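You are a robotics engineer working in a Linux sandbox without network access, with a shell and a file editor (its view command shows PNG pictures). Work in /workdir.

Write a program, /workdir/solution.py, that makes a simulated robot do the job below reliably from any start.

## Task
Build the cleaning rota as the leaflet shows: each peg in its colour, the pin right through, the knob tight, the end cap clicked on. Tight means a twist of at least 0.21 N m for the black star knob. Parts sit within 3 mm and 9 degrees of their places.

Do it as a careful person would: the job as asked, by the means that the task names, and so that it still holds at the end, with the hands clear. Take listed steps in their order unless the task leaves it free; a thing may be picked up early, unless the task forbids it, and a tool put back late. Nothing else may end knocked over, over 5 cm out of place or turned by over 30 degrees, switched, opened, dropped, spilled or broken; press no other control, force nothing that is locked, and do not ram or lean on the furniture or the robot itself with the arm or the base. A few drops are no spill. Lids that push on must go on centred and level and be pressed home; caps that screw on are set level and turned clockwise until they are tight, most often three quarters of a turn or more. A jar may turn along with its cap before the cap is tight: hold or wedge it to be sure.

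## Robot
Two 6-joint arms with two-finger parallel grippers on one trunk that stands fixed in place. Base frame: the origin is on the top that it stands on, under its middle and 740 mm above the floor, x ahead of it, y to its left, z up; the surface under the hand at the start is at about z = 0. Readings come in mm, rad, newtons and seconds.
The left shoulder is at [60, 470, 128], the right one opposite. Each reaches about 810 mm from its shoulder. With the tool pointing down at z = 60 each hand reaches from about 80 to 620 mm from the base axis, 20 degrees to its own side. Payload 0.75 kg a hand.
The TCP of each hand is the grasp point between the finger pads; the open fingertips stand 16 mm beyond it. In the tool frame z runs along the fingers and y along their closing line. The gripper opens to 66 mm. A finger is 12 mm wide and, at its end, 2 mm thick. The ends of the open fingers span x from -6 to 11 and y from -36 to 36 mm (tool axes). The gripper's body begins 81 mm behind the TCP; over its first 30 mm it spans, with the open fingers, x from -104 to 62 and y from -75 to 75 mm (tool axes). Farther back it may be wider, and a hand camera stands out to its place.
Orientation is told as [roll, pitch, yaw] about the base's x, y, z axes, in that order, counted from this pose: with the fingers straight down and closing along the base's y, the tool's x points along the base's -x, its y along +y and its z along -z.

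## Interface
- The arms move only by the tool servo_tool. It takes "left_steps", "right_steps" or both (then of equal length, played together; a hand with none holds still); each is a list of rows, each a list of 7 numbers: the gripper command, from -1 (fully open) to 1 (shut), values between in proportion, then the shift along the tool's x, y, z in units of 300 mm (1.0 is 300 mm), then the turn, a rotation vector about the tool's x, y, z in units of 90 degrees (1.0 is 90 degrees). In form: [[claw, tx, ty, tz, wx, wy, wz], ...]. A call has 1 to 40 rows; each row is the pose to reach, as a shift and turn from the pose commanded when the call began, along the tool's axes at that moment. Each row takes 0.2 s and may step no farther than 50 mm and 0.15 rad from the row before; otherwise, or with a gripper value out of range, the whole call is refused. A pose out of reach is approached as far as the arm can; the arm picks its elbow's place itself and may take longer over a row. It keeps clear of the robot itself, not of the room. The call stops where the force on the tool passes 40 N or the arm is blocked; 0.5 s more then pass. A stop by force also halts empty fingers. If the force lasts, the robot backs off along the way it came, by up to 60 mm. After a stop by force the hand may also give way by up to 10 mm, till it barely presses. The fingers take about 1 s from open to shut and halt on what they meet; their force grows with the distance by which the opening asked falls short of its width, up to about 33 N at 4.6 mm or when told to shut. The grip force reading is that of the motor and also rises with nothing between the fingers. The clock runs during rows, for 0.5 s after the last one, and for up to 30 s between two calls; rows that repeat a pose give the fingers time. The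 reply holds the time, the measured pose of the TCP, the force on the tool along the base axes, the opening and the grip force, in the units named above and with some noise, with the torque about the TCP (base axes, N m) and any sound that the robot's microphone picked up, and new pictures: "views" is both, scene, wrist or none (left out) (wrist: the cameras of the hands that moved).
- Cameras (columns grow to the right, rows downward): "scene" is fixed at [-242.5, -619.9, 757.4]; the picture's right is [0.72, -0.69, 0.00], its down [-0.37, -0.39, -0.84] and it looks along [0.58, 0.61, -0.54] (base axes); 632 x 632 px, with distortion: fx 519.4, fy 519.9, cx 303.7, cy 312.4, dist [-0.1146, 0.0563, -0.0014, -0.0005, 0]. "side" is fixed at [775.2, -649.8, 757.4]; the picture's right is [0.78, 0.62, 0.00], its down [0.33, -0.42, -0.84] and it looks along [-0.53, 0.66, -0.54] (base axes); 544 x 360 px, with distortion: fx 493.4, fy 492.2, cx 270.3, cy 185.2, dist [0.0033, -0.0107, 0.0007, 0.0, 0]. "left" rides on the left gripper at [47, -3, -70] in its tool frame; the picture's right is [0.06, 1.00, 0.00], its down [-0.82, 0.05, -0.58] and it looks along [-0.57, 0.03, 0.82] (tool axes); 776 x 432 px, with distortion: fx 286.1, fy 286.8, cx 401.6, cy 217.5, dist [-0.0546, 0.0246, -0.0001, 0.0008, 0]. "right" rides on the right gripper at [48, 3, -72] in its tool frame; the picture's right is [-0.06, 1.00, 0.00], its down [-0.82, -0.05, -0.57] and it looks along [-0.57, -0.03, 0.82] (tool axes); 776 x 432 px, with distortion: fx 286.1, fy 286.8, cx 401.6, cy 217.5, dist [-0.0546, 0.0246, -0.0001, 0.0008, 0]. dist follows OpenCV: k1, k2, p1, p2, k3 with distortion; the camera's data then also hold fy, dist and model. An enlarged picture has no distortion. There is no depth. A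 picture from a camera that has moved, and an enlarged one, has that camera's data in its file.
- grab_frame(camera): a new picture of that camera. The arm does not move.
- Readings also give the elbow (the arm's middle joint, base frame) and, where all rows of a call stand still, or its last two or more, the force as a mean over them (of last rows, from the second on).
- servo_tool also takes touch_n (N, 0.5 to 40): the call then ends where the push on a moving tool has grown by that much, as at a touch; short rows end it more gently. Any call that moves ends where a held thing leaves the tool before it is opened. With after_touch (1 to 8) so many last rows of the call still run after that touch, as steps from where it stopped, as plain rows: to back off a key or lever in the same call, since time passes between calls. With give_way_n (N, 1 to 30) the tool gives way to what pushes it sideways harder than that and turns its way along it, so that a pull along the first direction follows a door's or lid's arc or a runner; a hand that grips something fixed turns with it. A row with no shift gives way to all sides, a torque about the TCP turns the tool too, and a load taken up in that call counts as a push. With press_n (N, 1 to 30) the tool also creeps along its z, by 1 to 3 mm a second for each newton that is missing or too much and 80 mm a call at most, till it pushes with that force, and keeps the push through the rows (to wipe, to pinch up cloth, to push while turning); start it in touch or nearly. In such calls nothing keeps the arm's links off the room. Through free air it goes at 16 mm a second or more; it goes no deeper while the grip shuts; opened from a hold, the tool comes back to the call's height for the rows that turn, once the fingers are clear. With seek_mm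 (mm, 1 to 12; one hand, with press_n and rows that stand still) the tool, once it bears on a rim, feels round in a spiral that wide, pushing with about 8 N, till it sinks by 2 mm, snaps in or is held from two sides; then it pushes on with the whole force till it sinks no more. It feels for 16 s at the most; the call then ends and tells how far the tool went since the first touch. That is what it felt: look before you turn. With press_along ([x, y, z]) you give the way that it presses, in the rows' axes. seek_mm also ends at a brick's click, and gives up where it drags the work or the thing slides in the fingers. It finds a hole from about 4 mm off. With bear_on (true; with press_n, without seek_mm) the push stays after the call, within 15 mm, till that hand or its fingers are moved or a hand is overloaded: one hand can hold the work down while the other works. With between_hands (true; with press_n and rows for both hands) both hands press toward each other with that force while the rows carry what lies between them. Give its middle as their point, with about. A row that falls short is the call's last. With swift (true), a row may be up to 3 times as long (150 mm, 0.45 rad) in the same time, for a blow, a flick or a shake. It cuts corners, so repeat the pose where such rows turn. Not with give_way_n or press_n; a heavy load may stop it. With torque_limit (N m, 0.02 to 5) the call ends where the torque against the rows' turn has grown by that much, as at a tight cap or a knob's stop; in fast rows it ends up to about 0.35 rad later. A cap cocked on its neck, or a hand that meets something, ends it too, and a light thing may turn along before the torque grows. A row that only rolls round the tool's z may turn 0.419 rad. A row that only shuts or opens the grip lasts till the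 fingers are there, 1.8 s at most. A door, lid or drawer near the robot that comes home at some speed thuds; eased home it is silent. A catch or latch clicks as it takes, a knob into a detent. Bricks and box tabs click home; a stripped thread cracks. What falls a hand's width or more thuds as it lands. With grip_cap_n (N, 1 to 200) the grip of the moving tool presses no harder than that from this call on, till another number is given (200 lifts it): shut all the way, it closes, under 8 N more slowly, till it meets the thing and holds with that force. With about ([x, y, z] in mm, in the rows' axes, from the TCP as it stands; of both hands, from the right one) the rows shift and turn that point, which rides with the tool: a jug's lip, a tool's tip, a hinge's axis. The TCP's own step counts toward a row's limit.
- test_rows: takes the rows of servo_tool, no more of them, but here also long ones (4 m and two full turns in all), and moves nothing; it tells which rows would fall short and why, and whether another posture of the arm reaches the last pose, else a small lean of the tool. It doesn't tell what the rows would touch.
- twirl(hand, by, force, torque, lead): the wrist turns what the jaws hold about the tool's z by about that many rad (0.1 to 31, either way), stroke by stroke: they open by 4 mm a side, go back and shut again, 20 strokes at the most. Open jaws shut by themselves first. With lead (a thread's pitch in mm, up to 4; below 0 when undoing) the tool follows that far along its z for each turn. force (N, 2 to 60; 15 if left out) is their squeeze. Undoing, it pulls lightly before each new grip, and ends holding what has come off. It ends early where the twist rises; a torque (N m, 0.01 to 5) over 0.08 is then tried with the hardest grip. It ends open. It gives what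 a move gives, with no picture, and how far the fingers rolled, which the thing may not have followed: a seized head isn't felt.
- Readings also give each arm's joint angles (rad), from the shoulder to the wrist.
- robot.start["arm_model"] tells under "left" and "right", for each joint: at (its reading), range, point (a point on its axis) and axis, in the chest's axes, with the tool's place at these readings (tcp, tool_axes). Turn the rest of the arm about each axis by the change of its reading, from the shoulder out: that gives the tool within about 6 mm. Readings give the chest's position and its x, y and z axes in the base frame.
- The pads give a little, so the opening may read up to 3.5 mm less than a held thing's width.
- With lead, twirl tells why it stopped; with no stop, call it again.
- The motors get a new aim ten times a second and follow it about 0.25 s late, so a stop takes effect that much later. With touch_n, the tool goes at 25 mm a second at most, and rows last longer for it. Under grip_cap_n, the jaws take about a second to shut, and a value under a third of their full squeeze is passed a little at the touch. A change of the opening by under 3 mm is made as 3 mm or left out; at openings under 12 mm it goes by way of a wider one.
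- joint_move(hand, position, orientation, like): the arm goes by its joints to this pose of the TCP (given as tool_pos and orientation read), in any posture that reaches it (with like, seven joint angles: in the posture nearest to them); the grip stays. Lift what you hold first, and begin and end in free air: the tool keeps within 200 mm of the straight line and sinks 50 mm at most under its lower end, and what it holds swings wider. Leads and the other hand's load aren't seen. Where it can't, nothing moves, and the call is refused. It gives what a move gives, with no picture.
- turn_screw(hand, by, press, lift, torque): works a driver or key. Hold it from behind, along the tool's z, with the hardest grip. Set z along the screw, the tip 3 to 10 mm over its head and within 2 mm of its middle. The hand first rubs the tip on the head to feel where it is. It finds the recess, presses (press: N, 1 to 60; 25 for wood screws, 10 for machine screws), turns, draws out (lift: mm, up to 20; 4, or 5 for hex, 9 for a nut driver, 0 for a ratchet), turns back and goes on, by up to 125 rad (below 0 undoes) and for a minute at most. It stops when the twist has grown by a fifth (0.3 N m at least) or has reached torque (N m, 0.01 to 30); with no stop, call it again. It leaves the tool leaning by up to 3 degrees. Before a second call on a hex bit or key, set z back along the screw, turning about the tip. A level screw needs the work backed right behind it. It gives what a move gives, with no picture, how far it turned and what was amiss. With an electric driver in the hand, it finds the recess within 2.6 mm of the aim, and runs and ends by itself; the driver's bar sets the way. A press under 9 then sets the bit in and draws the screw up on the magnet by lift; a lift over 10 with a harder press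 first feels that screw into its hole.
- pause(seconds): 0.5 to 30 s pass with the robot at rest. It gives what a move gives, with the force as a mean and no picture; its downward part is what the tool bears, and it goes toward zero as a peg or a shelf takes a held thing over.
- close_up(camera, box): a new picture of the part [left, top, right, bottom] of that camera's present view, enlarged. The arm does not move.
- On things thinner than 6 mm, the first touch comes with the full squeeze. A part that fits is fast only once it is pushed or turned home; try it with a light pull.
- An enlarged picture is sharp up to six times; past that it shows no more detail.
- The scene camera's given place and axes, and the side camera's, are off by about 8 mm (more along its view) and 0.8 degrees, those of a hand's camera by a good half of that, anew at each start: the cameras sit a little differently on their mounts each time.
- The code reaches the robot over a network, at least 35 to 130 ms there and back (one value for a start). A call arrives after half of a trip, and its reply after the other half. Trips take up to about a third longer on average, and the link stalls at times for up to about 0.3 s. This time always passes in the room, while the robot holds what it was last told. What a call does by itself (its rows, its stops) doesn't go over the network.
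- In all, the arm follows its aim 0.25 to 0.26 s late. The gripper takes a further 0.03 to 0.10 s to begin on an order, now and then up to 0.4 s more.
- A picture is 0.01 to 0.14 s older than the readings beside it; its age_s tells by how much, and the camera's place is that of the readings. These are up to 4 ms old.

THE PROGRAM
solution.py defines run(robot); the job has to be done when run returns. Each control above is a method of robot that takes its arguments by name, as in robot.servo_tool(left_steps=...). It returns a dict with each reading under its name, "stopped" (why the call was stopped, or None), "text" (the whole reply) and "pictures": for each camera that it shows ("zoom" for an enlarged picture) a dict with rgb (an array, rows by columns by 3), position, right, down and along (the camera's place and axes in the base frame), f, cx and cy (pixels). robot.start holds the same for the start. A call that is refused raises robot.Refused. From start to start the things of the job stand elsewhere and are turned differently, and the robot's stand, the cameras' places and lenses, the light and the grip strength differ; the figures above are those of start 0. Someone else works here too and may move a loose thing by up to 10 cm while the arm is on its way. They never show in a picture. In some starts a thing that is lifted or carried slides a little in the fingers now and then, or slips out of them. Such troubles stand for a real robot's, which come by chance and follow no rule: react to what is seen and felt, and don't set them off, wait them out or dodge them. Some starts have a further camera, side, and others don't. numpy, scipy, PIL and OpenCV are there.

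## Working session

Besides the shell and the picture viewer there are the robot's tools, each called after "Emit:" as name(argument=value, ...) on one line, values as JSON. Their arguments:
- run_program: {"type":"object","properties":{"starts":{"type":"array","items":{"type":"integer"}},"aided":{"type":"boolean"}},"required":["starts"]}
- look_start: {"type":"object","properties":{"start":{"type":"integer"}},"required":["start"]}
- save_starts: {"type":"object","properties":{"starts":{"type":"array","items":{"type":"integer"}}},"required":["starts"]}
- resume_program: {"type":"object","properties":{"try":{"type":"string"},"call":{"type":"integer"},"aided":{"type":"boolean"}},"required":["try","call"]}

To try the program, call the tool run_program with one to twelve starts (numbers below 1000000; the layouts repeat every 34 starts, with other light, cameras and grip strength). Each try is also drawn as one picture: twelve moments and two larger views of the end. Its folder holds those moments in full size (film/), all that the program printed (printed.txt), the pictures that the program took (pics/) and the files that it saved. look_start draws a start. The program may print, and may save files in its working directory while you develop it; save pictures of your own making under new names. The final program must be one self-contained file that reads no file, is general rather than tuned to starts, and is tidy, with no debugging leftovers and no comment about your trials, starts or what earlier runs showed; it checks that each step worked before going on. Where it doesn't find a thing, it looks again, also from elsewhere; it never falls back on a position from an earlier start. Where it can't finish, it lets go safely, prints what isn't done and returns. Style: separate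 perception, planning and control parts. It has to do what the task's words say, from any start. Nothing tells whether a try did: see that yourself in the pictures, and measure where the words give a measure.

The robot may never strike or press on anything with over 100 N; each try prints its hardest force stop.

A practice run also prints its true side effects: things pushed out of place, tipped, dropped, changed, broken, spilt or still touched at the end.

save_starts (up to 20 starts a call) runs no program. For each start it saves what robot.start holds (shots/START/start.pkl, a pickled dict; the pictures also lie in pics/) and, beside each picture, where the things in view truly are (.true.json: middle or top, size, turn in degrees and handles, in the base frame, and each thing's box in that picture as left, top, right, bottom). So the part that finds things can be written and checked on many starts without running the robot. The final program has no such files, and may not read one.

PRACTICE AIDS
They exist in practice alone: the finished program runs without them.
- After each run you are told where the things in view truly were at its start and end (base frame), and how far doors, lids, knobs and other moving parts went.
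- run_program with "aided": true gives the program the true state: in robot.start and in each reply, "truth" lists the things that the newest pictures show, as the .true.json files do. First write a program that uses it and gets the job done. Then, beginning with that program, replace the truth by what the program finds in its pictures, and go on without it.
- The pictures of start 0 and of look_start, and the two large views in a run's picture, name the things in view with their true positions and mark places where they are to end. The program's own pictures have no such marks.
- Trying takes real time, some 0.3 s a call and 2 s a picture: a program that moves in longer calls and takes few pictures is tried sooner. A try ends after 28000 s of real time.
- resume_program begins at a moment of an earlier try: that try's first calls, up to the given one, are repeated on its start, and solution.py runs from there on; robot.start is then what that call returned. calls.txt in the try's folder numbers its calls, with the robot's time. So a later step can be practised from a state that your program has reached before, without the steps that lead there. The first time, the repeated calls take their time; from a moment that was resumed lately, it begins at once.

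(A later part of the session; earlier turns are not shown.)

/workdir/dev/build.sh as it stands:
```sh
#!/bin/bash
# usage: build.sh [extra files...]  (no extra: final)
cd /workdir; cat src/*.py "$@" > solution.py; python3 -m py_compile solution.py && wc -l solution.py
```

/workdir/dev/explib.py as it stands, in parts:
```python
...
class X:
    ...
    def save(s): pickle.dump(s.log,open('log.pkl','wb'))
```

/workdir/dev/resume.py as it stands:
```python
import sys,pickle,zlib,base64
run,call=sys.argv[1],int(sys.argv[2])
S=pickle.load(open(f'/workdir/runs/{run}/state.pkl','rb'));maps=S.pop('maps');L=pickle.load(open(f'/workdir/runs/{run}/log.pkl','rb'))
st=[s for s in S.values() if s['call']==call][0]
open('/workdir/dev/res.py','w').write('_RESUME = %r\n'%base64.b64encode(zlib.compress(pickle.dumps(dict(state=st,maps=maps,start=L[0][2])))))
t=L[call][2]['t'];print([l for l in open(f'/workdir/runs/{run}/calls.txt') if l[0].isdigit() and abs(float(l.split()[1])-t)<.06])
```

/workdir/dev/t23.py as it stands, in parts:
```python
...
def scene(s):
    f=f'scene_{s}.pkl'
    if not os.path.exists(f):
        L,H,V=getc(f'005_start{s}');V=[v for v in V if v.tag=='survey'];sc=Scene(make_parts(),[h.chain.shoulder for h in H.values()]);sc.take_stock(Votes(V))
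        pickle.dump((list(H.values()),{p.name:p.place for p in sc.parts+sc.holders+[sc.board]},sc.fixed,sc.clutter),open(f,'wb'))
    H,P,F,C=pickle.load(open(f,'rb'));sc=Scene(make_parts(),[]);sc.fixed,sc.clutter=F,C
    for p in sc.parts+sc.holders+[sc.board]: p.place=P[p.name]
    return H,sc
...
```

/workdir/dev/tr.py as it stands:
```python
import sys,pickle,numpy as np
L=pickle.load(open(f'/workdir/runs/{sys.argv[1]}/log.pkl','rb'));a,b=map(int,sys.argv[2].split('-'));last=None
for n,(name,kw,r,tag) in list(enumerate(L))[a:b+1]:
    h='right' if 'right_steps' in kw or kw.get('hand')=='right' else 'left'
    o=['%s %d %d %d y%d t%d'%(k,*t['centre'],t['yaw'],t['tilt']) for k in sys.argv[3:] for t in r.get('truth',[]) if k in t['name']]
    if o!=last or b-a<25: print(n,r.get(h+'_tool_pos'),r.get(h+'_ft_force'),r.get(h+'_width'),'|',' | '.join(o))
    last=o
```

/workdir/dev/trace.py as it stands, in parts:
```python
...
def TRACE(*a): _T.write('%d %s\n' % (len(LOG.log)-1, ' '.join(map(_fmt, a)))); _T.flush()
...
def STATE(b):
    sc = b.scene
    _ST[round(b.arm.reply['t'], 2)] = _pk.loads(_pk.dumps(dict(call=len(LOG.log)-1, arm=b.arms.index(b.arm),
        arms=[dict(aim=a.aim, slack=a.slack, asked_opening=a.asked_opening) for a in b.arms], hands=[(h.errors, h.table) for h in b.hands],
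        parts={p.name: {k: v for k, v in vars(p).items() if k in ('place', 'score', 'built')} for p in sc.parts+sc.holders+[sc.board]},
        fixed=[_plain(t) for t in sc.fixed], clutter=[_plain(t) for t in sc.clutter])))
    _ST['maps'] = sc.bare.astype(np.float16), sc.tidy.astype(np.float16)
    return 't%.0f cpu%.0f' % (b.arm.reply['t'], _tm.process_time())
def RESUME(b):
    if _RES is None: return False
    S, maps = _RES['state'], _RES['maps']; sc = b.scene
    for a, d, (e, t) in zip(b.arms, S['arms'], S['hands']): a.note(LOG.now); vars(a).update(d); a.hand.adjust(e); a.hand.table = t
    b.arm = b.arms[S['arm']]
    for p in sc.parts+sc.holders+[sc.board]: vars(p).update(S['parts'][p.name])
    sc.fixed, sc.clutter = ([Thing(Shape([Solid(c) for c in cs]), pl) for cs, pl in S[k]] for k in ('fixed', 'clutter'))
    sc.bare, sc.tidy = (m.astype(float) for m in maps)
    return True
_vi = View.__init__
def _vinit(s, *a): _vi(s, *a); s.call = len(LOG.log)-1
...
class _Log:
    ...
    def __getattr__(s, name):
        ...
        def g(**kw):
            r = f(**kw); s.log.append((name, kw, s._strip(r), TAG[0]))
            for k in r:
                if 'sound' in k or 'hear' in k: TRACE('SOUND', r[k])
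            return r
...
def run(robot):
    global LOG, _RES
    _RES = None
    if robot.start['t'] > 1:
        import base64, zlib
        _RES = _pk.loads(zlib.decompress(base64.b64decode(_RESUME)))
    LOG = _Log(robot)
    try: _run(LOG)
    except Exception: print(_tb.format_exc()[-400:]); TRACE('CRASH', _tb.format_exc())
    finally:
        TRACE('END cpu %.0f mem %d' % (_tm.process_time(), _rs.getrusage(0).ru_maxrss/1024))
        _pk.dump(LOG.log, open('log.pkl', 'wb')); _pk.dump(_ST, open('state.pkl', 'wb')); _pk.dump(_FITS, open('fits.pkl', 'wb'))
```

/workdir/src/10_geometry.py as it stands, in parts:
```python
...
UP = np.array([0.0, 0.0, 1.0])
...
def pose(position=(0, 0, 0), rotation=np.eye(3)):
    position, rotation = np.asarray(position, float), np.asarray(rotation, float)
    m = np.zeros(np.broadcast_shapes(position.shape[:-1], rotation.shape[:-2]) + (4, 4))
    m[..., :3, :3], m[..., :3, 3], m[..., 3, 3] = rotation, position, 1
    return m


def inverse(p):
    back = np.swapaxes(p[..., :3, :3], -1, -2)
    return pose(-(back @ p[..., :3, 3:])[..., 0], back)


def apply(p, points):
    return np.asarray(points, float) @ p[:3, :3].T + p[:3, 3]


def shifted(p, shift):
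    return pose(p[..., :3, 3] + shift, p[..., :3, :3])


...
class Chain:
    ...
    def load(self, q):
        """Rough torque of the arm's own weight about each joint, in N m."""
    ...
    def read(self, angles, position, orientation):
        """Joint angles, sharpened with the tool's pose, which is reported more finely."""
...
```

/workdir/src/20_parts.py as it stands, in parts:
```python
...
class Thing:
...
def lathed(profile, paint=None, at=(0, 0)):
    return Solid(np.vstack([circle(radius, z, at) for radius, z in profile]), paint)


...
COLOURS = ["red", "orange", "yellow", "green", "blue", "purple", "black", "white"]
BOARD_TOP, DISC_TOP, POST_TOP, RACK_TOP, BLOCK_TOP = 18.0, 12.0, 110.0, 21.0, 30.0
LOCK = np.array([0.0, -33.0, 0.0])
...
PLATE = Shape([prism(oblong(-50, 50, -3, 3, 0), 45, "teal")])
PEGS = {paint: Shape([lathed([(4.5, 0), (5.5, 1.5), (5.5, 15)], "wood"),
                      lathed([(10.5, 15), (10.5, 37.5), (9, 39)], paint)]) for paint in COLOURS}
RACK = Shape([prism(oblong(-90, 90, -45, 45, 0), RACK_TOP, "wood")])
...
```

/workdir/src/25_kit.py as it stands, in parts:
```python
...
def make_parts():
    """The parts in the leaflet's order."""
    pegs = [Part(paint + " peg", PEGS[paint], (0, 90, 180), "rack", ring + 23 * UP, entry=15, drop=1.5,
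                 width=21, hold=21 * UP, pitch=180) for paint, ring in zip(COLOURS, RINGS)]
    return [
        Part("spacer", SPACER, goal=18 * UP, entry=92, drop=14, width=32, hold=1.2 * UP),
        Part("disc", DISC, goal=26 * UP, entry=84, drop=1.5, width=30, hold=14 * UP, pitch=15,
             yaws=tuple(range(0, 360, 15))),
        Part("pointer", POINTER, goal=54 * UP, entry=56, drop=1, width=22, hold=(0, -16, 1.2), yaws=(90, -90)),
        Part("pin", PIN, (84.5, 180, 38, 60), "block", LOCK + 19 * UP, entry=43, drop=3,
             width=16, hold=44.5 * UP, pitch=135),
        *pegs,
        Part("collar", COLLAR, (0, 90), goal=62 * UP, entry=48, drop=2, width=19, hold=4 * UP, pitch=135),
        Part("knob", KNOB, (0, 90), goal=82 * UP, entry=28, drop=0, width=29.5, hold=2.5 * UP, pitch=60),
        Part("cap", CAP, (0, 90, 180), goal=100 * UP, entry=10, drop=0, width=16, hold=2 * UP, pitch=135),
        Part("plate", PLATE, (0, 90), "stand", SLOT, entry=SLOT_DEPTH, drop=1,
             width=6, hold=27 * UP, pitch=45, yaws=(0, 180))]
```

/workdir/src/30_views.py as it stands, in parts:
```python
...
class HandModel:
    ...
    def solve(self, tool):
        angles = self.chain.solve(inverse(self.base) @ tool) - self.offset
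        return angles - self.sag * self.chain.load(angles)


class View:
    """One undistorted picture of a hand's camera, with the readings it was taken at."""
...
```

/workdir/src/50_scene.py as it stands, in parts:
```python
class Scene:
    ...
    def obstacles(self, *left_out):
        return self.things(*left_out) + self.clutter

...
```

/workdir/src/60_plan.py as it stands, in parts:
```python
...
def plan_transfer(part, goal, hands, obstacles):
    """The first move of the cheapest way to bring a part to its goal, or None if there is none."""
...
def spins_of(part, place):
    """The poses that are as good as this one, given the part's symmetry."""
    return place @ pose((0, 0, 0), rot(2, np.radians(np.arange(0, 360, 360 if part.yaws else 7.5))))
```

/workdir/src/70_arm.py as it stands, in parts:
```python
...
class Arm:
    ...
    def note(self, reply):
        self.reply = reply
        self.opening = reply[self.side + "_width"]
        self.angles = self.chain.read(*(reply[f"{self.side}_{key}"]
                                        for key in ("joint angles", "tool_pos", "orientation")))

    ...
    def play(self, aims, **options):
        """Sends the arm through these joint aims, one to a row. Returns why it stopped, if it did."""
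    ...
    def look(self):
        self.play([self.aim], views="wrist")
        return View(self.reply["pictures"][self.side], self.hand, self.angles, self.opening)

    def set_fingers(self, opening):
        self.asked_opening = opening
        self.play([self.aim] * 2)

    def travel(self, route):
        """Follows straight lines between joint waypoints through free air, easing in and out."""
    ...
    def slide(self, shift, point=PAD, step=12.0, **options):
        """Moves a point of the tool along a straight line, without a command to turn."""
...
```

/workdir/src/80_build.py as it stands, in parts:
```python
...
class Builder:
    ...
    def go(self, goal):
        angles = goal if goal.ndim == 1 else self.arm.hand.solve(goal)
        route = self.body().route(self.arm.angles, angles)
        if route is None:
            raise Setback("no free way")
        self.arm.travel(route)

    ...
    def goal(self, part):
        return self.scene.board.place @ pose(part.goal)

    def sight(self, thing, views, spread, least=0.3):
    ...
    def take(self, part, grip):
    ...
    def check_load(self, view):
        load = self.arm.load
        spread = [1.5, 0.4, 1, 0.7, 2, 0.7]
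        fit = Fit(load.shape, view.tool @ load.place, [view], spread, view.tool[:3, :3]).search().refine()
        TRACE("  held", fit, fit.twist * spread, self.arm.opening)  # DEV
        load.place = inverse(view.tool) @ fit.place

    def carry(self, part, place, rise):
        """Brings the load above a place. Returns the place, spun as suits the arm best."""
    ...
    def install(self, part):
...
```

View /workdir/start0/pics/000_scene.png

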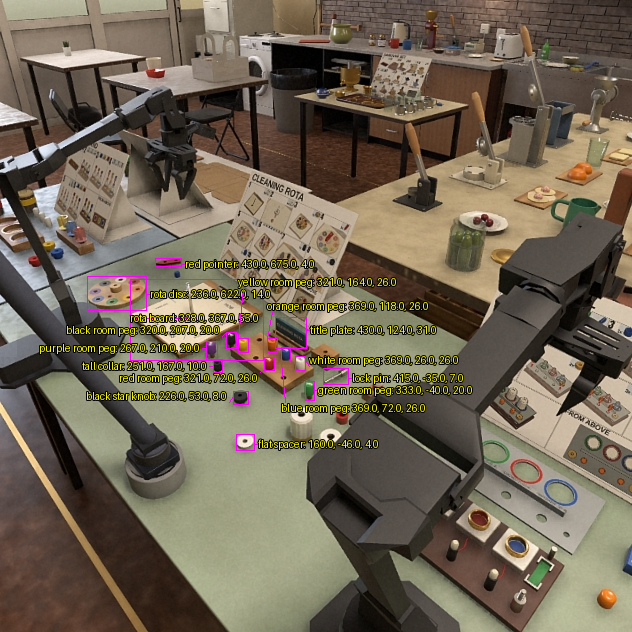

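```bash
cd /workdir && python3 dev/tr.py 009_start0 262-276 disc pointer "lock pin" blue red\ room orange yellow green | cut -c1-330; python3 - <<'E'
import pickle
L=pickle.load(open('/workdir/runs/009_start0/log.pkl','rb'))
print(L[264][2]['truth'][:3])
print(L[266][2]['text'][:900])
E
sed -n 1,8p runs/009_start0/calls.txt; cat runs/009_start0/printed.txt | tail -30 | cut -c1-400
```

```text
262 [260.8, 393.2, 153.9] [-0.4, -0.2, 5.6] 19.4 | disc 318 367 40 y-89 t0 | pointer 294 365 57 y-86 t9 | lock pin 285 365 48 y-100 t4 | blue 262 388 133 y11 t3 | red room 372 345 42 y125 t0 | orange 341 313 41 y-77 t0 | yellow 296 313 41 y-120 t0 | green 265 344 41 y-60 t0
263 [260.9, 391.7, 93.5] [-0.2, 1.1, 5.2] 19.4 | disc 318 367 40 y-89 t0 | pointer 294 365 57 y-86 t9 | lock pin 285 365 48 y-100 t4 | blue 262 386 73 y11 t4 | red room 372 345 42 y125 t0 | orange 341 313 41 y-77 t0 | yellow 296 313 41 y-120 t0 | green 265 344 41 y-60 t0
264 [260.8, 391.7, 93.4] [0.1, 1.0, 5.4] 19.4 | disc 318 367 40 y-89 t0 | pointer 294 365 57 y-86 t9 | lock pin 285 365 48 y-100 t4 | blue 262 386 73 y11 t4 | red room 372 345 42 y125 t0 | orange 341 313 41 y-77 t0 | yellow 296 313 41 y-120 t0 | green 265 344 41 y-60 t0
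265 [262.1, 393.2, 85.0] [1.7, 0.5, 5.0] 19.4 | disc 318 367 40 y-89 t0 | pointer 294 365 57 y-86 t9 | lock pin 285 365 48 y-100 t4 | blue 263 389 64 y10 t2 | red room 372 345 42 y125 t0 | orange 341 313 41 y-77 t0 | yellow 296 313 41 y-120 t0 | green 265 344 41 y-60 t0
266 [263.0, 394.2, 81.2] [0.4, 0.0, 6.1] 19.4 | disc 318 367 40 y-89 t0 | pointer 294 365 57 y-86 t9 | lock pin 285 365 48 y-100 t4 | blue 263 390 60 y10 t2 | red room 372 345 42 y125 t0 | orange 341 313 41 y-77 t0 | yellow 296 313 41 y-120 t0 | green 265 344 41 y-60 t0
267 [262.4, 394.2, 79.5] [0.8, 1.3, 4.8] 19.4 | disc 318 367 40 y-89 t0 | pointer 294 365 57 y-86 t9 | lock pin 285 365 48 y-100 t4 | blue 263 390 59 y10 t2 | red room 372 345 42 y125 t0 | orange 341 313 41 y-77 t0 | yellow 296 313 41 y-120 t0 | green 265 344 41 y-60 t0
268 [262.5, 393.2, 80.7] [-5.1, 0.6, -3.3] 19.4 | disc 318 367 40 y-89 t0 | pointer 294 365 57 y-86 t9 | lock pin 285 365 48 y-100 t4 | blue 263 389 60 y10 t2 | red room 372 345 42 y125 t0 | orange 341 313 41 y-77 t0 | yellow 296 313 41 y-120 t0 | green 265 344 41 y-60 t0
269 [262.8, 392.7, 80.6] [-5.8, 0.3, -3.3] 19.4 | disc 318 367 40 y-89 t0 | pointer 294 365 57 y-86 t9 | lock pin 285 365 48 y-100 t4 | blue 263 389 60 y10 t2 | red room 372 345 42 y125 t0 | orange 341 313 41 y-77 t0 | yellow 296 313 41 y-120 t0 | green 265 344 41 y-60 t0
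270 [263.7, 394.5, 73.5] [1.2, -0.1, 4.5] 19.8 | disc 318 366 40 y-92 t2 | pointer 293 368 57 y-93 t6 | lock pin 285 369 48 y-104 t4 | blue 264 391 55 y7 t6 | red room 351 338 51 y-86 t93 | orange 337 314 51 y-23 t8 | yellow 295 255 37 y166 t127 | green 263 345 42 y-95 t5
271 [262.6, 394.4, 63.7] [1.0, -0.2, 5.0] 19.4 | disc 317 368 40 y-91 t0 | pointer 293 370 57 y-98 t9 | lock pin 285 370 48 y-103 t8 | blue 263 390 46 y7 t2 | red room 349 355 49 y-101 t90 | orange 115 234 12 y82 t82 | yellow 284 208 11 y139 t90 | green 264 346 41 y-102 t0
272 [262.6, 394.4, 63.6] [1.1, -0.2, 5.4] 19.4 | disc 317 368 40 y-91 t0 | pointer 293 370 57 y-98 t9 | lock pin 284 370 48 y-103 t8 | blue 263 390 46 y7 t2 | red room 349 355 49 y-101 t90 | orange 44 78 11 y65 t90 | yellow 287 204 11 y139 t90 | green 264 346 41 y-102 t0
273 [262.4, 394.5, 63.5] [2.3, -0.7, -0.9] 30.4 | disc 317 368 40 y-91 t0 | pointer 293 370 57 y-98 t9 | lock pin 285 370 48 y-103 t8 | blue 263 391 41 y6 t0 | red room 349 355 48 y-101 t90 | orange 31 48 10 y-129 t90 | yellow 287 204 11 y139 t90 | green 264 346 41 y-102 t0
274 [261.5, 393.9, 107.4] [1.0, -1.2, -6.3] 30.4 | disc 317 368 40 y-91 t0 | pointer 293 370 57 y-98 t9 | lock pin 285 370 48 y-103 t8 | blue 263 391 41 y6 t0 | red room 349 355 48 y-101 t90 | orange 31 48 10 y-129 t90 | yellow 287 204 11 y139 t90 | green 264 346 41 y-102 t0
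275 [261.7, 393.9, 107.6] [1.7, -1.6, -7.3] 30.4 | disc 317 368 40 y-91 t0 | pointer 293 370 57 y-98 t9 | lock pin 285 370 48 y-103 t8 | blue 263 391 41 y6 t0 | red room 349 355 48 y-101 t90 | orange 31 48 10 y-129 t90 | yellow 287 204 11 y139 t90 | green 264 346 41 y-102 t0
276 [287.7, 289.3, 121.8] [-6.3, 4.3, -0.3] 30.4 | disc 317 368 40 y-91 t0 | pointer 293 370 57 y-98 t9 | lock pin 285 370 48 y-103 t8 | blue 263 391 41 y6 t0 | red room 349 355 48 y-101 t90 | orange 31 48 10 y-129 t90 | yellow 287 204 11 y139 t90 | green 264 346 41 y-102 t0
[{'name': 'rota board', 'centre': [328.0, 367.0, 55.0], 'size': [230.0, 250.0, 110.0], 'yaw': -89.0, 'tilt': 0, 'foot_top_z': [0.0, 110.0]}, {'name': 'flat spacer', 'centre': [318.0, 367.0, 22.0], 'size': [32.0, 32.0, 8.0], 'yaw': -129.0, 'tilt': 0, 'foot_top_z': [18.0, 26.0]}, {'name': 'rota disc', 'centre': [318.0, 367.0, 40.0], 'size': [153.0, 153.0, 28.0], 'yaw': -89.0, 'tilt': 0, 'foot_top_z': [26.0, 54.0]}]
t: 465.6
left_tool_pos: [263.0, 394.2, 81.2]
left_orientation: [0.009, 0.255, 1.85]
left_ft_force: [0.4, 0.0, 6.1]
left_ft_torque: [0.12, 0.32, -0.16]
left_width: 19.4
left_finger_force: 32.5
left_joint angles: [0.141, -0.414, 0.0, 2.517, 0.29, 0.96, 1.831]
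left_elbow: [-5.0, 478.9, 427.0]
right_tool_pos: [325.2, -471.2, 268.3]
right_orientation: [0.028, 0.005, 0.0]
right_ft_force: [0.1, -0.5, 0.4]
right_ft_torque: [-0.02, -0.01, -0.04]
right_width: 24.3
right_finger_force: 0.1
right_joint angles: [-0.026, -0.298, 0.0, 1.751, 0.028, 1.696, -0.023]
right_elbow: [29.1, -469.1, 431.9]
left joints allow a turn about the tool's z of: [4.887, -1.222]
chest position: [0.1, -0.1, 127.9]
chest axes: [[1.0, 0.0, 0.0], [0.0, 1.0, 0.0], [0.0, 0.0, 1.0]]
1 2.4 s servo_tool
2 3.2 s servo_tool
3 7.2 s servo_tool
4 8.0 s servo_tool
5 11.2 s servo_tool
6 11.9 s servo_tool
7 14.7 s servo_tool
8 15.5 s servo_tool
 2, 0.2, 0, 0, 3 * (bool(part.yaws) or abs(part.place[2, 2]) < 0.9 or part.shape is DISC)], 0.2)
    ~~~~~~~~~~^^^^^^^^^^^^^^^^^^^^^^^^^^^^^^^^^^^^^^^^^^^^^^^^^^^^^^^^^^^^^^^^^^^^^^^^^^^^^^^^^^^^^^^^^^^^^^^^^^^^^^^^^^^^^^^^^^^^^^^^
  File "solution.py", line 1271, in sight
    raise Setback(f"the {thing.name} is not where it should be")
<run_path>.Setback: the purple peg is not where it should be
```

```bash
cd /workdir && python3 - <<'E'
import re
p='src/20_parts.py';s=open(p).read()
s=s.replace("18.0, 12.0, 110.0, 21.0, 30.0","18.0, 12.0, 110.0, 22.0, 30.0")
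s=s.replace("""lathed([(4.5, 0), (5.5, 1.5), (5.5, 15)], "wood"),
                      lathed([(10.5, 15), (10.5, 37.5), (9, 39)], paint)""","""lathed([(4.5, 0), (5.5, 1), (5.5, 16)], "wood"),
                      lathed([(10.5, 16), (10.5, 37), (9, 39)], paint)""")
open(p,'w').write(s)
p='src/25_kit.py';s=open(p).read()
s=s.replace("ring + 23 * UP, entry=15","ring + 22 * UP, entry=16")
open(p,'w').write(s)
E
cat > dev/xlib.py <<'E'

def truth(name):
    for n, kw, r, tag in LOG.log[::-1]:
        for t in r.get('truth', []):
            if name in t['name']: return '%s %d %d %d y%d t%d' % (name, *t['centre'], t['yaw'], t['tilt'])
        return name + ' -'
def extra(r): return ' / '.join(l for l in r['text'].split('\n') if not l.startswith(('left_', 'right_', 'chest', 't:', 'left joints')))[:400]
def force(arm): return np.array(arm.reply[arm.side + '_ft_force'])
def begin(robot):
    b = Builder(robot); RESUME(b); return b, b.arm
E
cat > dev/xa.py <<'E'

def SPECIAL(*a): pass
def _run(robot):
    b, arm = begin(robot)
    b.install(b.part['collar'])
    TRACE(truth('collar'), truth('pointer'), truth('lock pin'))
    part = b.part['knob']; part.pitch = 0
    tr = plan_transfer(part, b.goal(part), b.hands[:1], b.scene.obstacles(part))
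    TRACE('KNOB', tr.place is None, STATE(b))
    b.take(part, tr.grip @ pose((2, 0, 0)))
    place = b.carry(part, b.goal(part), part.entry + 14)
    view = arm.look(); b.check_load(view)
    b.sight(b.scene.board, [view], [1.5, 1.5, 0.3, 0.1, 0.1, 1], 0.2)
    spot = apply(b.scene.board.place, part.goal); place = pose(spot, place[:3, :3])
    arm.travel(arm.hand.solve(shifted(place, np.outer(part.entry + np.array([14, 9]), UP)) @ inverse(arm.load.place)))
    foot = arm.load.place[:3, 3]; TRACE('foot', foot)
    for h in (7, 5, 3, 1, -1, -3, -5, -7):
        miss = spot + (28 + h) * UP - apply(arm.tool, foot)
        arm.slide(miss * [0.6, 0.6, 0] - 2 * UP, foot)
        TRACE(h, apply(arm.tool, foot) - spot, force(arm), truth('knob'), extra(arm.reply))
    b.check_load(arm.look()); robot.close_up(camera='scene', box=[130, 250, 230, 350])
    for k in range(3):
        r = robot.twirl(hand='left', by=6.28, lead=2.0, torque=0.3); arm.note(r)
        TRACE('twirl', r['t'], apply(arm.tool, foot) - spot, force(arm), arm.opening, arm.angles[5], truth('knob'), r['stopped'], extra(r))
        robot.grab_frame(camera='left'); robot.close_up(camera='scene', box=[130, 250, 230, 350])
E
bash dev/build.sh dev/trace.py dev/xlib.py dev/xa.py dev/res.py; python3 dev/resume.py 009_start0 250
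```

```text
1481 solution.py
['250 439.0 s servo_tool\n']
```

Emit:
resume_program(try="009_start0", call=250, aided=true)

```text
start 0: the program ran to its end; ended at 700 s after 54 calls; force stops 0; side effects: none; picture: runs/010_start0/film.png
truly, at the start (base frame, mm): rota board middle [328.0, 367.0, 55.0], turned -89.0 degrees; flat spacer middle [160.0, -46.0, 4.0], turned -175.0 degrees; rota disc middle [236.0, 622.0, 14.0], turned -61.0 degrees; red room peg middle [321.0, 72.0, 26.0], turned -90.0 degrees; orange room peg middle [369.0, 118.0, 26.0], turned -90.0 degrees; yellow room peg middle [321.0, 164.0, 26.0], turned -90.0 degrees; green room peg middle [333.0, -40.0, 20.0], turned 119.0 degrees; blue room peg middle [369.0, 72.0, 26.0], turned -90.0 degrees; purple room peg middle [267.0, 210.0, 20.0], turned 39.0 degrees; black room peg middle [320.0, 207.0, 20.0], turned 96.0 degrees; white room peg middle [369.0, 26.0, 26.0], turned -90.0 degrees; red pointer middle [430.0, 675.0, 4.0], turned -118.0 degrees; lock pin middle [415.0, -35.0, 7.0], turned 80.0 degrees; tall collar middle [251.0, 167.0, 10.0], turned -4.0 degrees; title plate middle [430.0, 124.0, 31.0], turned -90.0 degrees; black star knob middle [226.0, 53.0, 8.0], turned 11.0 degrees
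truly, at the end (base frame, mm): rota board middle [329.0, 366.0, 55.0], turned -89.0 degrees; flat spacer middle [319.0, 367.0, 22.0], turned -128.0 degrees; rota disc middle [318.0, 366.0, 40.0], turned -89.0 degrees; red room peg middle [373.0, 344.0, 42.0], turned 125.0 degrees; orange room peg middle [342.0, 312.0, 41.0], turned -77.0 degrees; yellow room peg middle [297.0, 313.0, 41.0], turned -120.0 degrees; green room peg middle [265.0, 343.0, 41.0], turned -60.0 degrees; blue room peg middle [368.0, 73.0, 26.0], turned -90.0 degrees; purple room peg middle [267.0, 210.0, 20.0], turned 39.0 degrees; black room peg middle [320.0, 207.0, 20.0], turned 96.0 degrees; white room peg middle [368.0, 27.0, 26.0], turned -90.0 degrees; red pointer middle [294.0, 364.0, 57.0], turned -86.0 degrees; lock pin middle [286.0, 364.0, 48.0], turned -100.0 degrees; tall collar middle [319.0, 366.0, 73.0], turned 106.0 degrees; title plate middle [430.0, 124.0, 31.0], turned -90.0 degrees; black star knob middle [319.0, 366.0, 95.0], turned -55.0 degrees
```

```bash
cd /workdir && cat runs/010_start0/trace.txt | cut -c1-600; ls runs/010_start0/pics | tail -12
```

```text
0 COLLAR left 0.0 True t439 cpu1
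2   sight collar #1 s0.78 v1.00 [-0.5 0 0 0 0 0]
5   bring 2 [0.3 -0.4 0.3]
6   shut 17.9 [0 0.8 0.7]
8   held #2 s0.61 v0.56 [-0.2 -0.2 0.1 -0.1 -0.1 0] 17.9
11   held #3 s0.57 v0.56 [-0.4 0.1 0.5 0.3 2.2 0] 17.9
11   sight board #4 s0.80 v0.31 [0.4 0.2 0 0 0 0]
11   aim [0.4 0.2 0] tilt [2.0 -2.1 -0.4]
16   bring 3 [0 -0.8 0]
17   down 43.0 [-0.5 -0.1 42.0] [0.2 1.1 4.4]
18   down 22.5 [0.3 0 23.4] [0.9 -0.7 5.1]
19   down 2.0 [0.2 -0.4 2.3] [2.1 0.5 4.9]
20   held #5 s0.39 v0.56 [0.2 0 0 -0.5 -0.9 0] 17.9
23   sight collar #6 s0.67 v0.58 [-0.1 0.2 0.2 0.6 -1.0 0.1]
23 collar 318 367 74 y106 t6 pointer 294 365 57 y-86 t6 lock pin 285 365 48 y-100 t4
23 KNOB True t472 cpu2
25   sight knob #7 s0.55 v1.00 [-0.4 0.5 0 0 0 0]
29   bring 3 [0 -0.5 0.4]
30   shut 27.0 [-0.3 0.2 0.3]
32   held #8 s0.49 v0.61 [-0.4 0 0.5 0 0.1 0] 27.0
34   held #9 s0.53 v0.62 [-0.5 0 0.8 0.1 0.1 -0.1] 27.0
34   sight board #10 s0.81 v0.23 [0.3 0.1 0.2 0 0 0]
35 foot [-1.3 0 20.1]
36 7 [0.4 -0.1 34.8] [1.4 0.2 5.3] knob 319 367 125 y73 t0 
37 5 [0.2 0.1 33.0] [0.8 -0.2 4.6] knob 319 367 123 y73 t0 
38 3 [-0.8 -0.5 30.1] [0.2 0.1 5.2] knob 318 367 120 y73 t0 
39 1 [-0.7 -0.5 28.5] [1.0 -0.3 4.4] knob 318 367 119 y73 t0 
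40 -1 [-0.1 -0.6 26.7] [1.2 -0.6 4.3] knob 318 366 117 y73 t0 
41 -3 [-0.1 0.1 24.1] [0.9 -1.1 5.1] knob 318 367 114 y73 t0 
42 -5 [0.1 0 22.3] [0.4 -0.8 4.0] knob 318 367 112 y73 t0 
43 -7 [0 0 21.1] [0.8 0.7 4.6] knob 318 367 111 y73 t0 
44   held #11 s0.55 v0.62 [-0.3 0 0.3 0.1 -0.9 0.1] 27.0
46 twirl 578.4 [0.6 -1.7 11.5] [-1.9 1.3 1.7] 66.1 2.6 knob 318 367 96 y62 t0 None fingers rolled: 6.283 / strokes: 5
49 twirl 652.2 [0.2 -0.8 3.4] [-1.6 1.3 0.6] 66.1 2.6 knob 319 366 96 y-58 t0 None fingers rolled: 2.042 / strokes: 3
52 twirl 700.2 [-4.4 -2.4 2.7] [4.7 -2.2 2.3] 66.1 2.5 knob 319 366 95 y-55 t0 None fingers rolled: 6.283 / strokes: 3
54 END cpu 3 mem 173
339_left.json
339_left.png
340_zoom.json
340_zoom.png
343_left.json
343_left.png
344_zoom.json
344_zoom.png
347_left.json
347_left.png
348_zoom.json
348_zoom.png
```

```bash
cd /workdir && ls runs/010_start0/pics | grep png | tail -9; python3 - <<'E'
from PIL import Image
import glob
fs=sorted(glob.glob('/workdir/runs/010_start0/pics/3*.png'))[-8:]
W=Image.new('RGB',(1552,880))
for i,f in enumerate(fs):
    im=Image.open(f).convert('RGB')
    if 'left' in f: im=im.crop((270,60,530,355)).resize((388,440))
    else: im=im.resize((388,388))
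    W.paste(im,((i//2)*388,(i%2)*440))
W.save('/tmp/a.png')
E
```

```text
325_left.png
335_left.png
336_zoom.png
339_left.png
340_zoom.png
343_left.png
344_zoom.png
347_left.png
348_zoom.png
```

View /tmp/a.png

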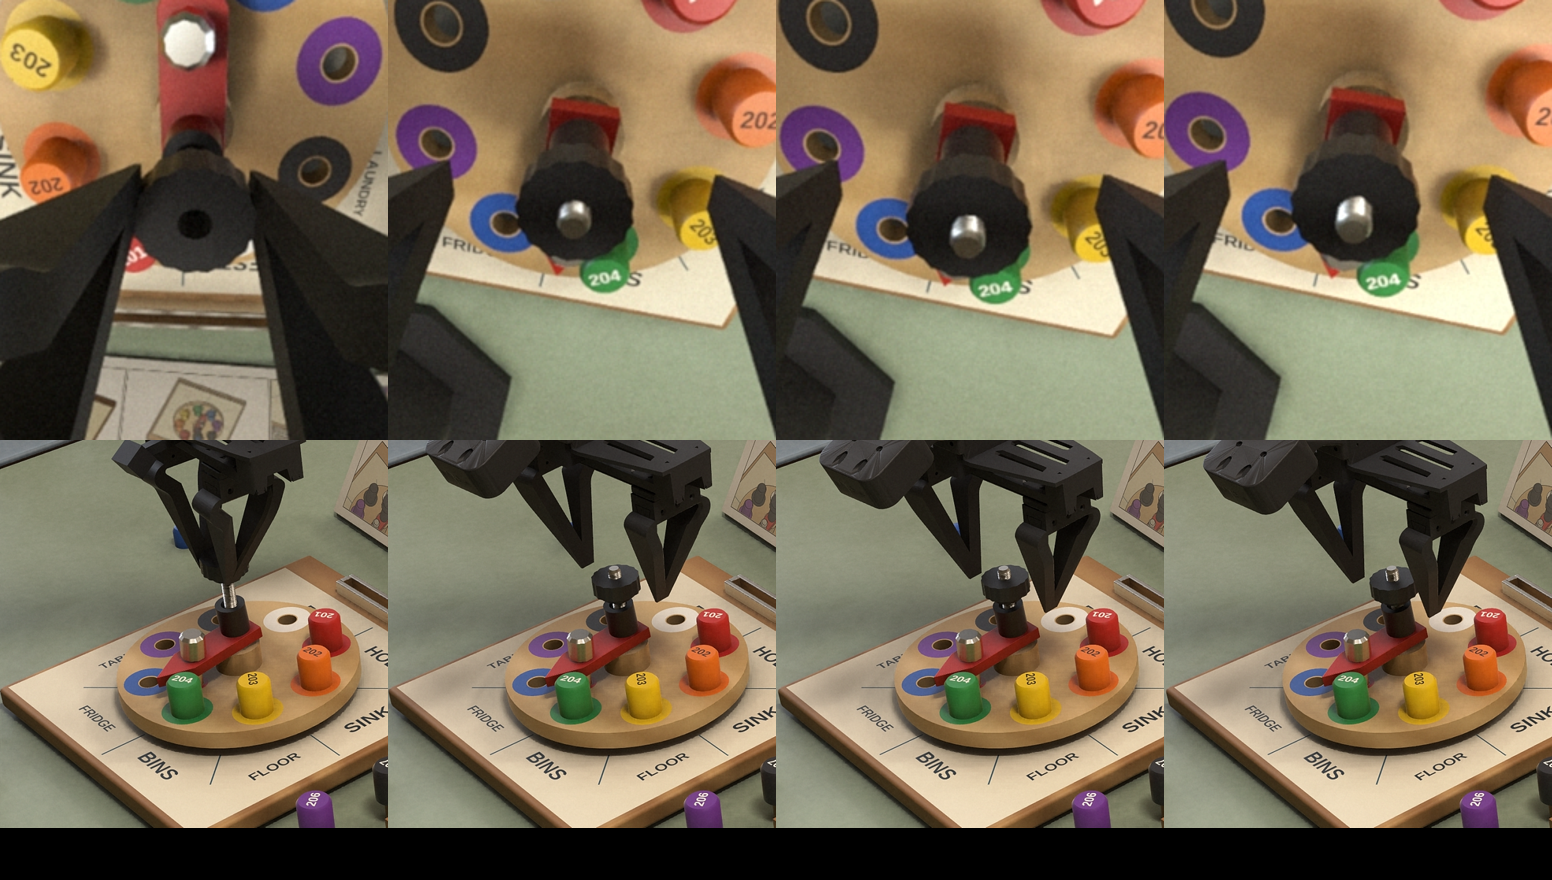

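```bash
cd /workdir && python3 dev/resume.py 010_start0 23 && python3 - <<'E'
p='dev/trace.py';s=open(p).read()
s=s.replace("""arms=[dict(aim=a.aim, slack=a.slack, asked_opening=a.asked_opening) for a in b.arms],""",
"""arms=[dict(aim=a.aim, slack=a.slack, asked_opening=a.asked_opening) for a in b.arms],
        load=b.arm.load and ([p.name for p in sc.parts if p.shape is b.arm.load.shape][0], b.arm.load.place),""")
s=s.replace("""    _ST['maps'] = sc.bare.astype(np.float16), sc.tidy.astype(np.float16)
""","""    _ST['maps'] = sc.bare, sc.tidy
""")
s=s.replace("""    sc.bare, sc.tidy = (m""","""    if S.get('load'): b.arm.load = Thing(b.part[S['load'][0]].shape, S['load'][1])
    sc.bare, sc.tidy = (m""")
s=s.replace("""            r = f(**kw);""","""            if _B: STATE(_B[0])
            r = f(**kw);""")
s=s.replace("_vi = View.__init__","_B = []; _bi = Builder.__init__\ndef _binit(s, *a): _bi(s, *a); _B.append(s)\nBuilder.__init__ = _binit\n_vi = View.__init__")
s=s.replace("_pk.dump(_ST,","_ST['maps'] = [m.astype(np.float16) for m in _ST['maps']]; _pk.dump(_ST,")
open(p,'w').write(s)
E
cat > dev/xa.py <<'E'

def roll(arm, angle, step=0.4, **o):
    n = int(abs(angle) / step) + 1
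    return arm.play([arm.aim + np.eye(6)[5] * angle * (k + 1) / n for k in range(n)], **o)
def zoomscene(robot): robot.close_up(camera='scene', box=[150, 255, 210, 315])
def _run(robot):
    b, arm = begin(robot)
    part = b.part['knob']; part.pitch = 0
    tr = plan_transfer(part, b.goal(part), b.hands[:1], b.scene.obstacles(part))
    b.take(part, tr.grip @ pose((2, 0, 0)))
    places = spins_of(part, b.goal(part)); q = arm.hand.solve(places @ inverse(arm.load.place))
    place = places[abs(q[:, 5] + 2.8).argmin()]
    b.go(shifted(place, 42 * UP) @ inverse(arm.load.place))
    view = arm.look()
    b.sight(b.scene.board, [view], [1.5, 1.5, 0.3, 0.1, 0.1, 1], 0.2)
    spot = apply(b.scene.board.place, part.goal); place = pose(spot, place[:3, :3])
    foot = arm.load.place[:3, 3]; TRACE('foot', foot)
    def say(*a): TRACE(*a, apply(arm.tool, foot) - spot, force(arm), arm.reply['left_ft_torque'][2], '%.2f' % arm.angles[5], arm.opening, truth('knob'), truth('collar'), truth('pointer'), truth('board'), extra(arm.reply))
    for h in (38, 35, 32, 29, 26, 18, 11, 9, 7, 5.5, 4):
        miss = spot + h * UP - apply(arm.tool, foot)
        arm.slide(miss * [0.6, 0.6, 1], foot); say('down', h)
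    zoomscene(robot)
    for k in range(7):
        stop = None
        while arm.angles[5] < 2 and not stop:
            stop = roll(arm, 0.78, torque_limit=0.12); say('roll')
        zoomscene(robot)
        if stop: break
        arm.set_fingers(40); say('open'); arm.look()
        roll(arm, -2.8 - arm.angles[5])
        arm.slide((spot - apply(arm.tool, foot * UP)) * [1, 1, 0] - 1.0 * UP, foot * UP)
        arm.set_fingers(0); say('shut')
    for k in range(12):
        roll(arm, 0.04); say('fine')
E
bash dev/build.sh dev/trace.py dev/xlib.py dev/xa.py dev/res.py
```

```text
['273 472.0 s servo_tool\n']
1496 solution.py
```

```bash
cd /workdir && sed -i "s/    _ST\[round(b.arm.reply\['t'\], 2)\] = /    _ST[len(LOG.log)-1] = /" dev/trace.py && bash dev/build.sh dev/trace.py dev/xlib.py dev/xa.py dev/res.py
```

```text
1496 solution.py
```

Emit:
resume_program(try="010_start0", call=273, aided=true)

```text
start 0: the program ran to its end; ended at 611 s after 121 calls; force stops 0; side effects: rt nut is still touched; picture: runs/011_start0/film.png
truly, at the start (base frame, mm): rota board middle [328.0, 367.0, 55.0], turned -89.0 degrees; flat spacer middle [160.0, -46.0, 4.0], turned -175.0 degrees; rota disc middle [236.0, 622.0, 14.0], turned -61.0 degrees; red room peg middle [321.0, 72.0, 26.0], turned -90.0 degrees; orange room peg middle [369.0, 118.0, 26.0], turned -90.0 degrees; yellow room peg middle [321.0, 164.0, 26.0], turned -90.0 degrees; green room peg middle [333.0, -40.0, 20.0], turned 119.0 degrees; blue room peg middle [369.0, 72.0, 26.0], turned -90.0 degrees; purple room peg middle [267.0, 210.0, 20.0], turned 39.0 degrees; black room peg middle [320.0, 207.0, 20.0], turned 96.0 degrees; white room peg middle [369.0, 26.0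, 26.0], turned -90.0 degrees; red pointer middle [430.0, 675.0, 4.0], turned -118.0 degrees; lock pin middle [415.0, -35.0, 7.0], turned 80.0 degrees; tall collar middle [251.0, 167.0, 10.0], turned -4.0 degrees; title plate middle [430.0, 124.0, 31.0], turned -90.0 degrees; black star knob middle [226.0, 53.0, 8.0], turned 11.0 degrees
truly, at the end (base frame, mm): rota board middle [319.0, 367.0, 55.0], turned -92.0 degrees; rota disc middle [309.0, 367.0, 40.0], turned -92.0 degrees; red room peg middle [362.0, 343.0, 41.0], turned 122.0 degrees; orange room peg middle [329.0, 313.0, 41.0], turned -80.0 degrees; yellow room peg middle [285.0, 315.0, 41.0], turned -123.0 degrees; green room peg middle [255.0, 347.0, 41.0], turned -63.0 degrees; blue room peg middle [368.0, 73.0, 26.0], turned -90.0 degrees; purple room peg middle [267.0, 210.0, 20.0], turned 39.0 degrees; black room peg middle [320.0, 207.0, 20.0], turned 96.0 degrees; white room peg middle [368.0, 27.0, 26.0], turned -90.0 degrees; red pointer middle [285.0, 368.0, 58.0], turned -91.0 degrees; lock pin middle [276.0, 368.0, 48.0], turned -107.0 degrees; tall collar middle [310.0, 367.0, 72.0], turned 99.0 degrees; title plate middle [430.0, 124.0, 31.0], turned -90.0 degrees; black star knob middle [309.0, 368.0, 89.0], turned -174.0 degrees; end cap middle [409.0, 588.0, 8.0], turned 82.0 degrees
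```

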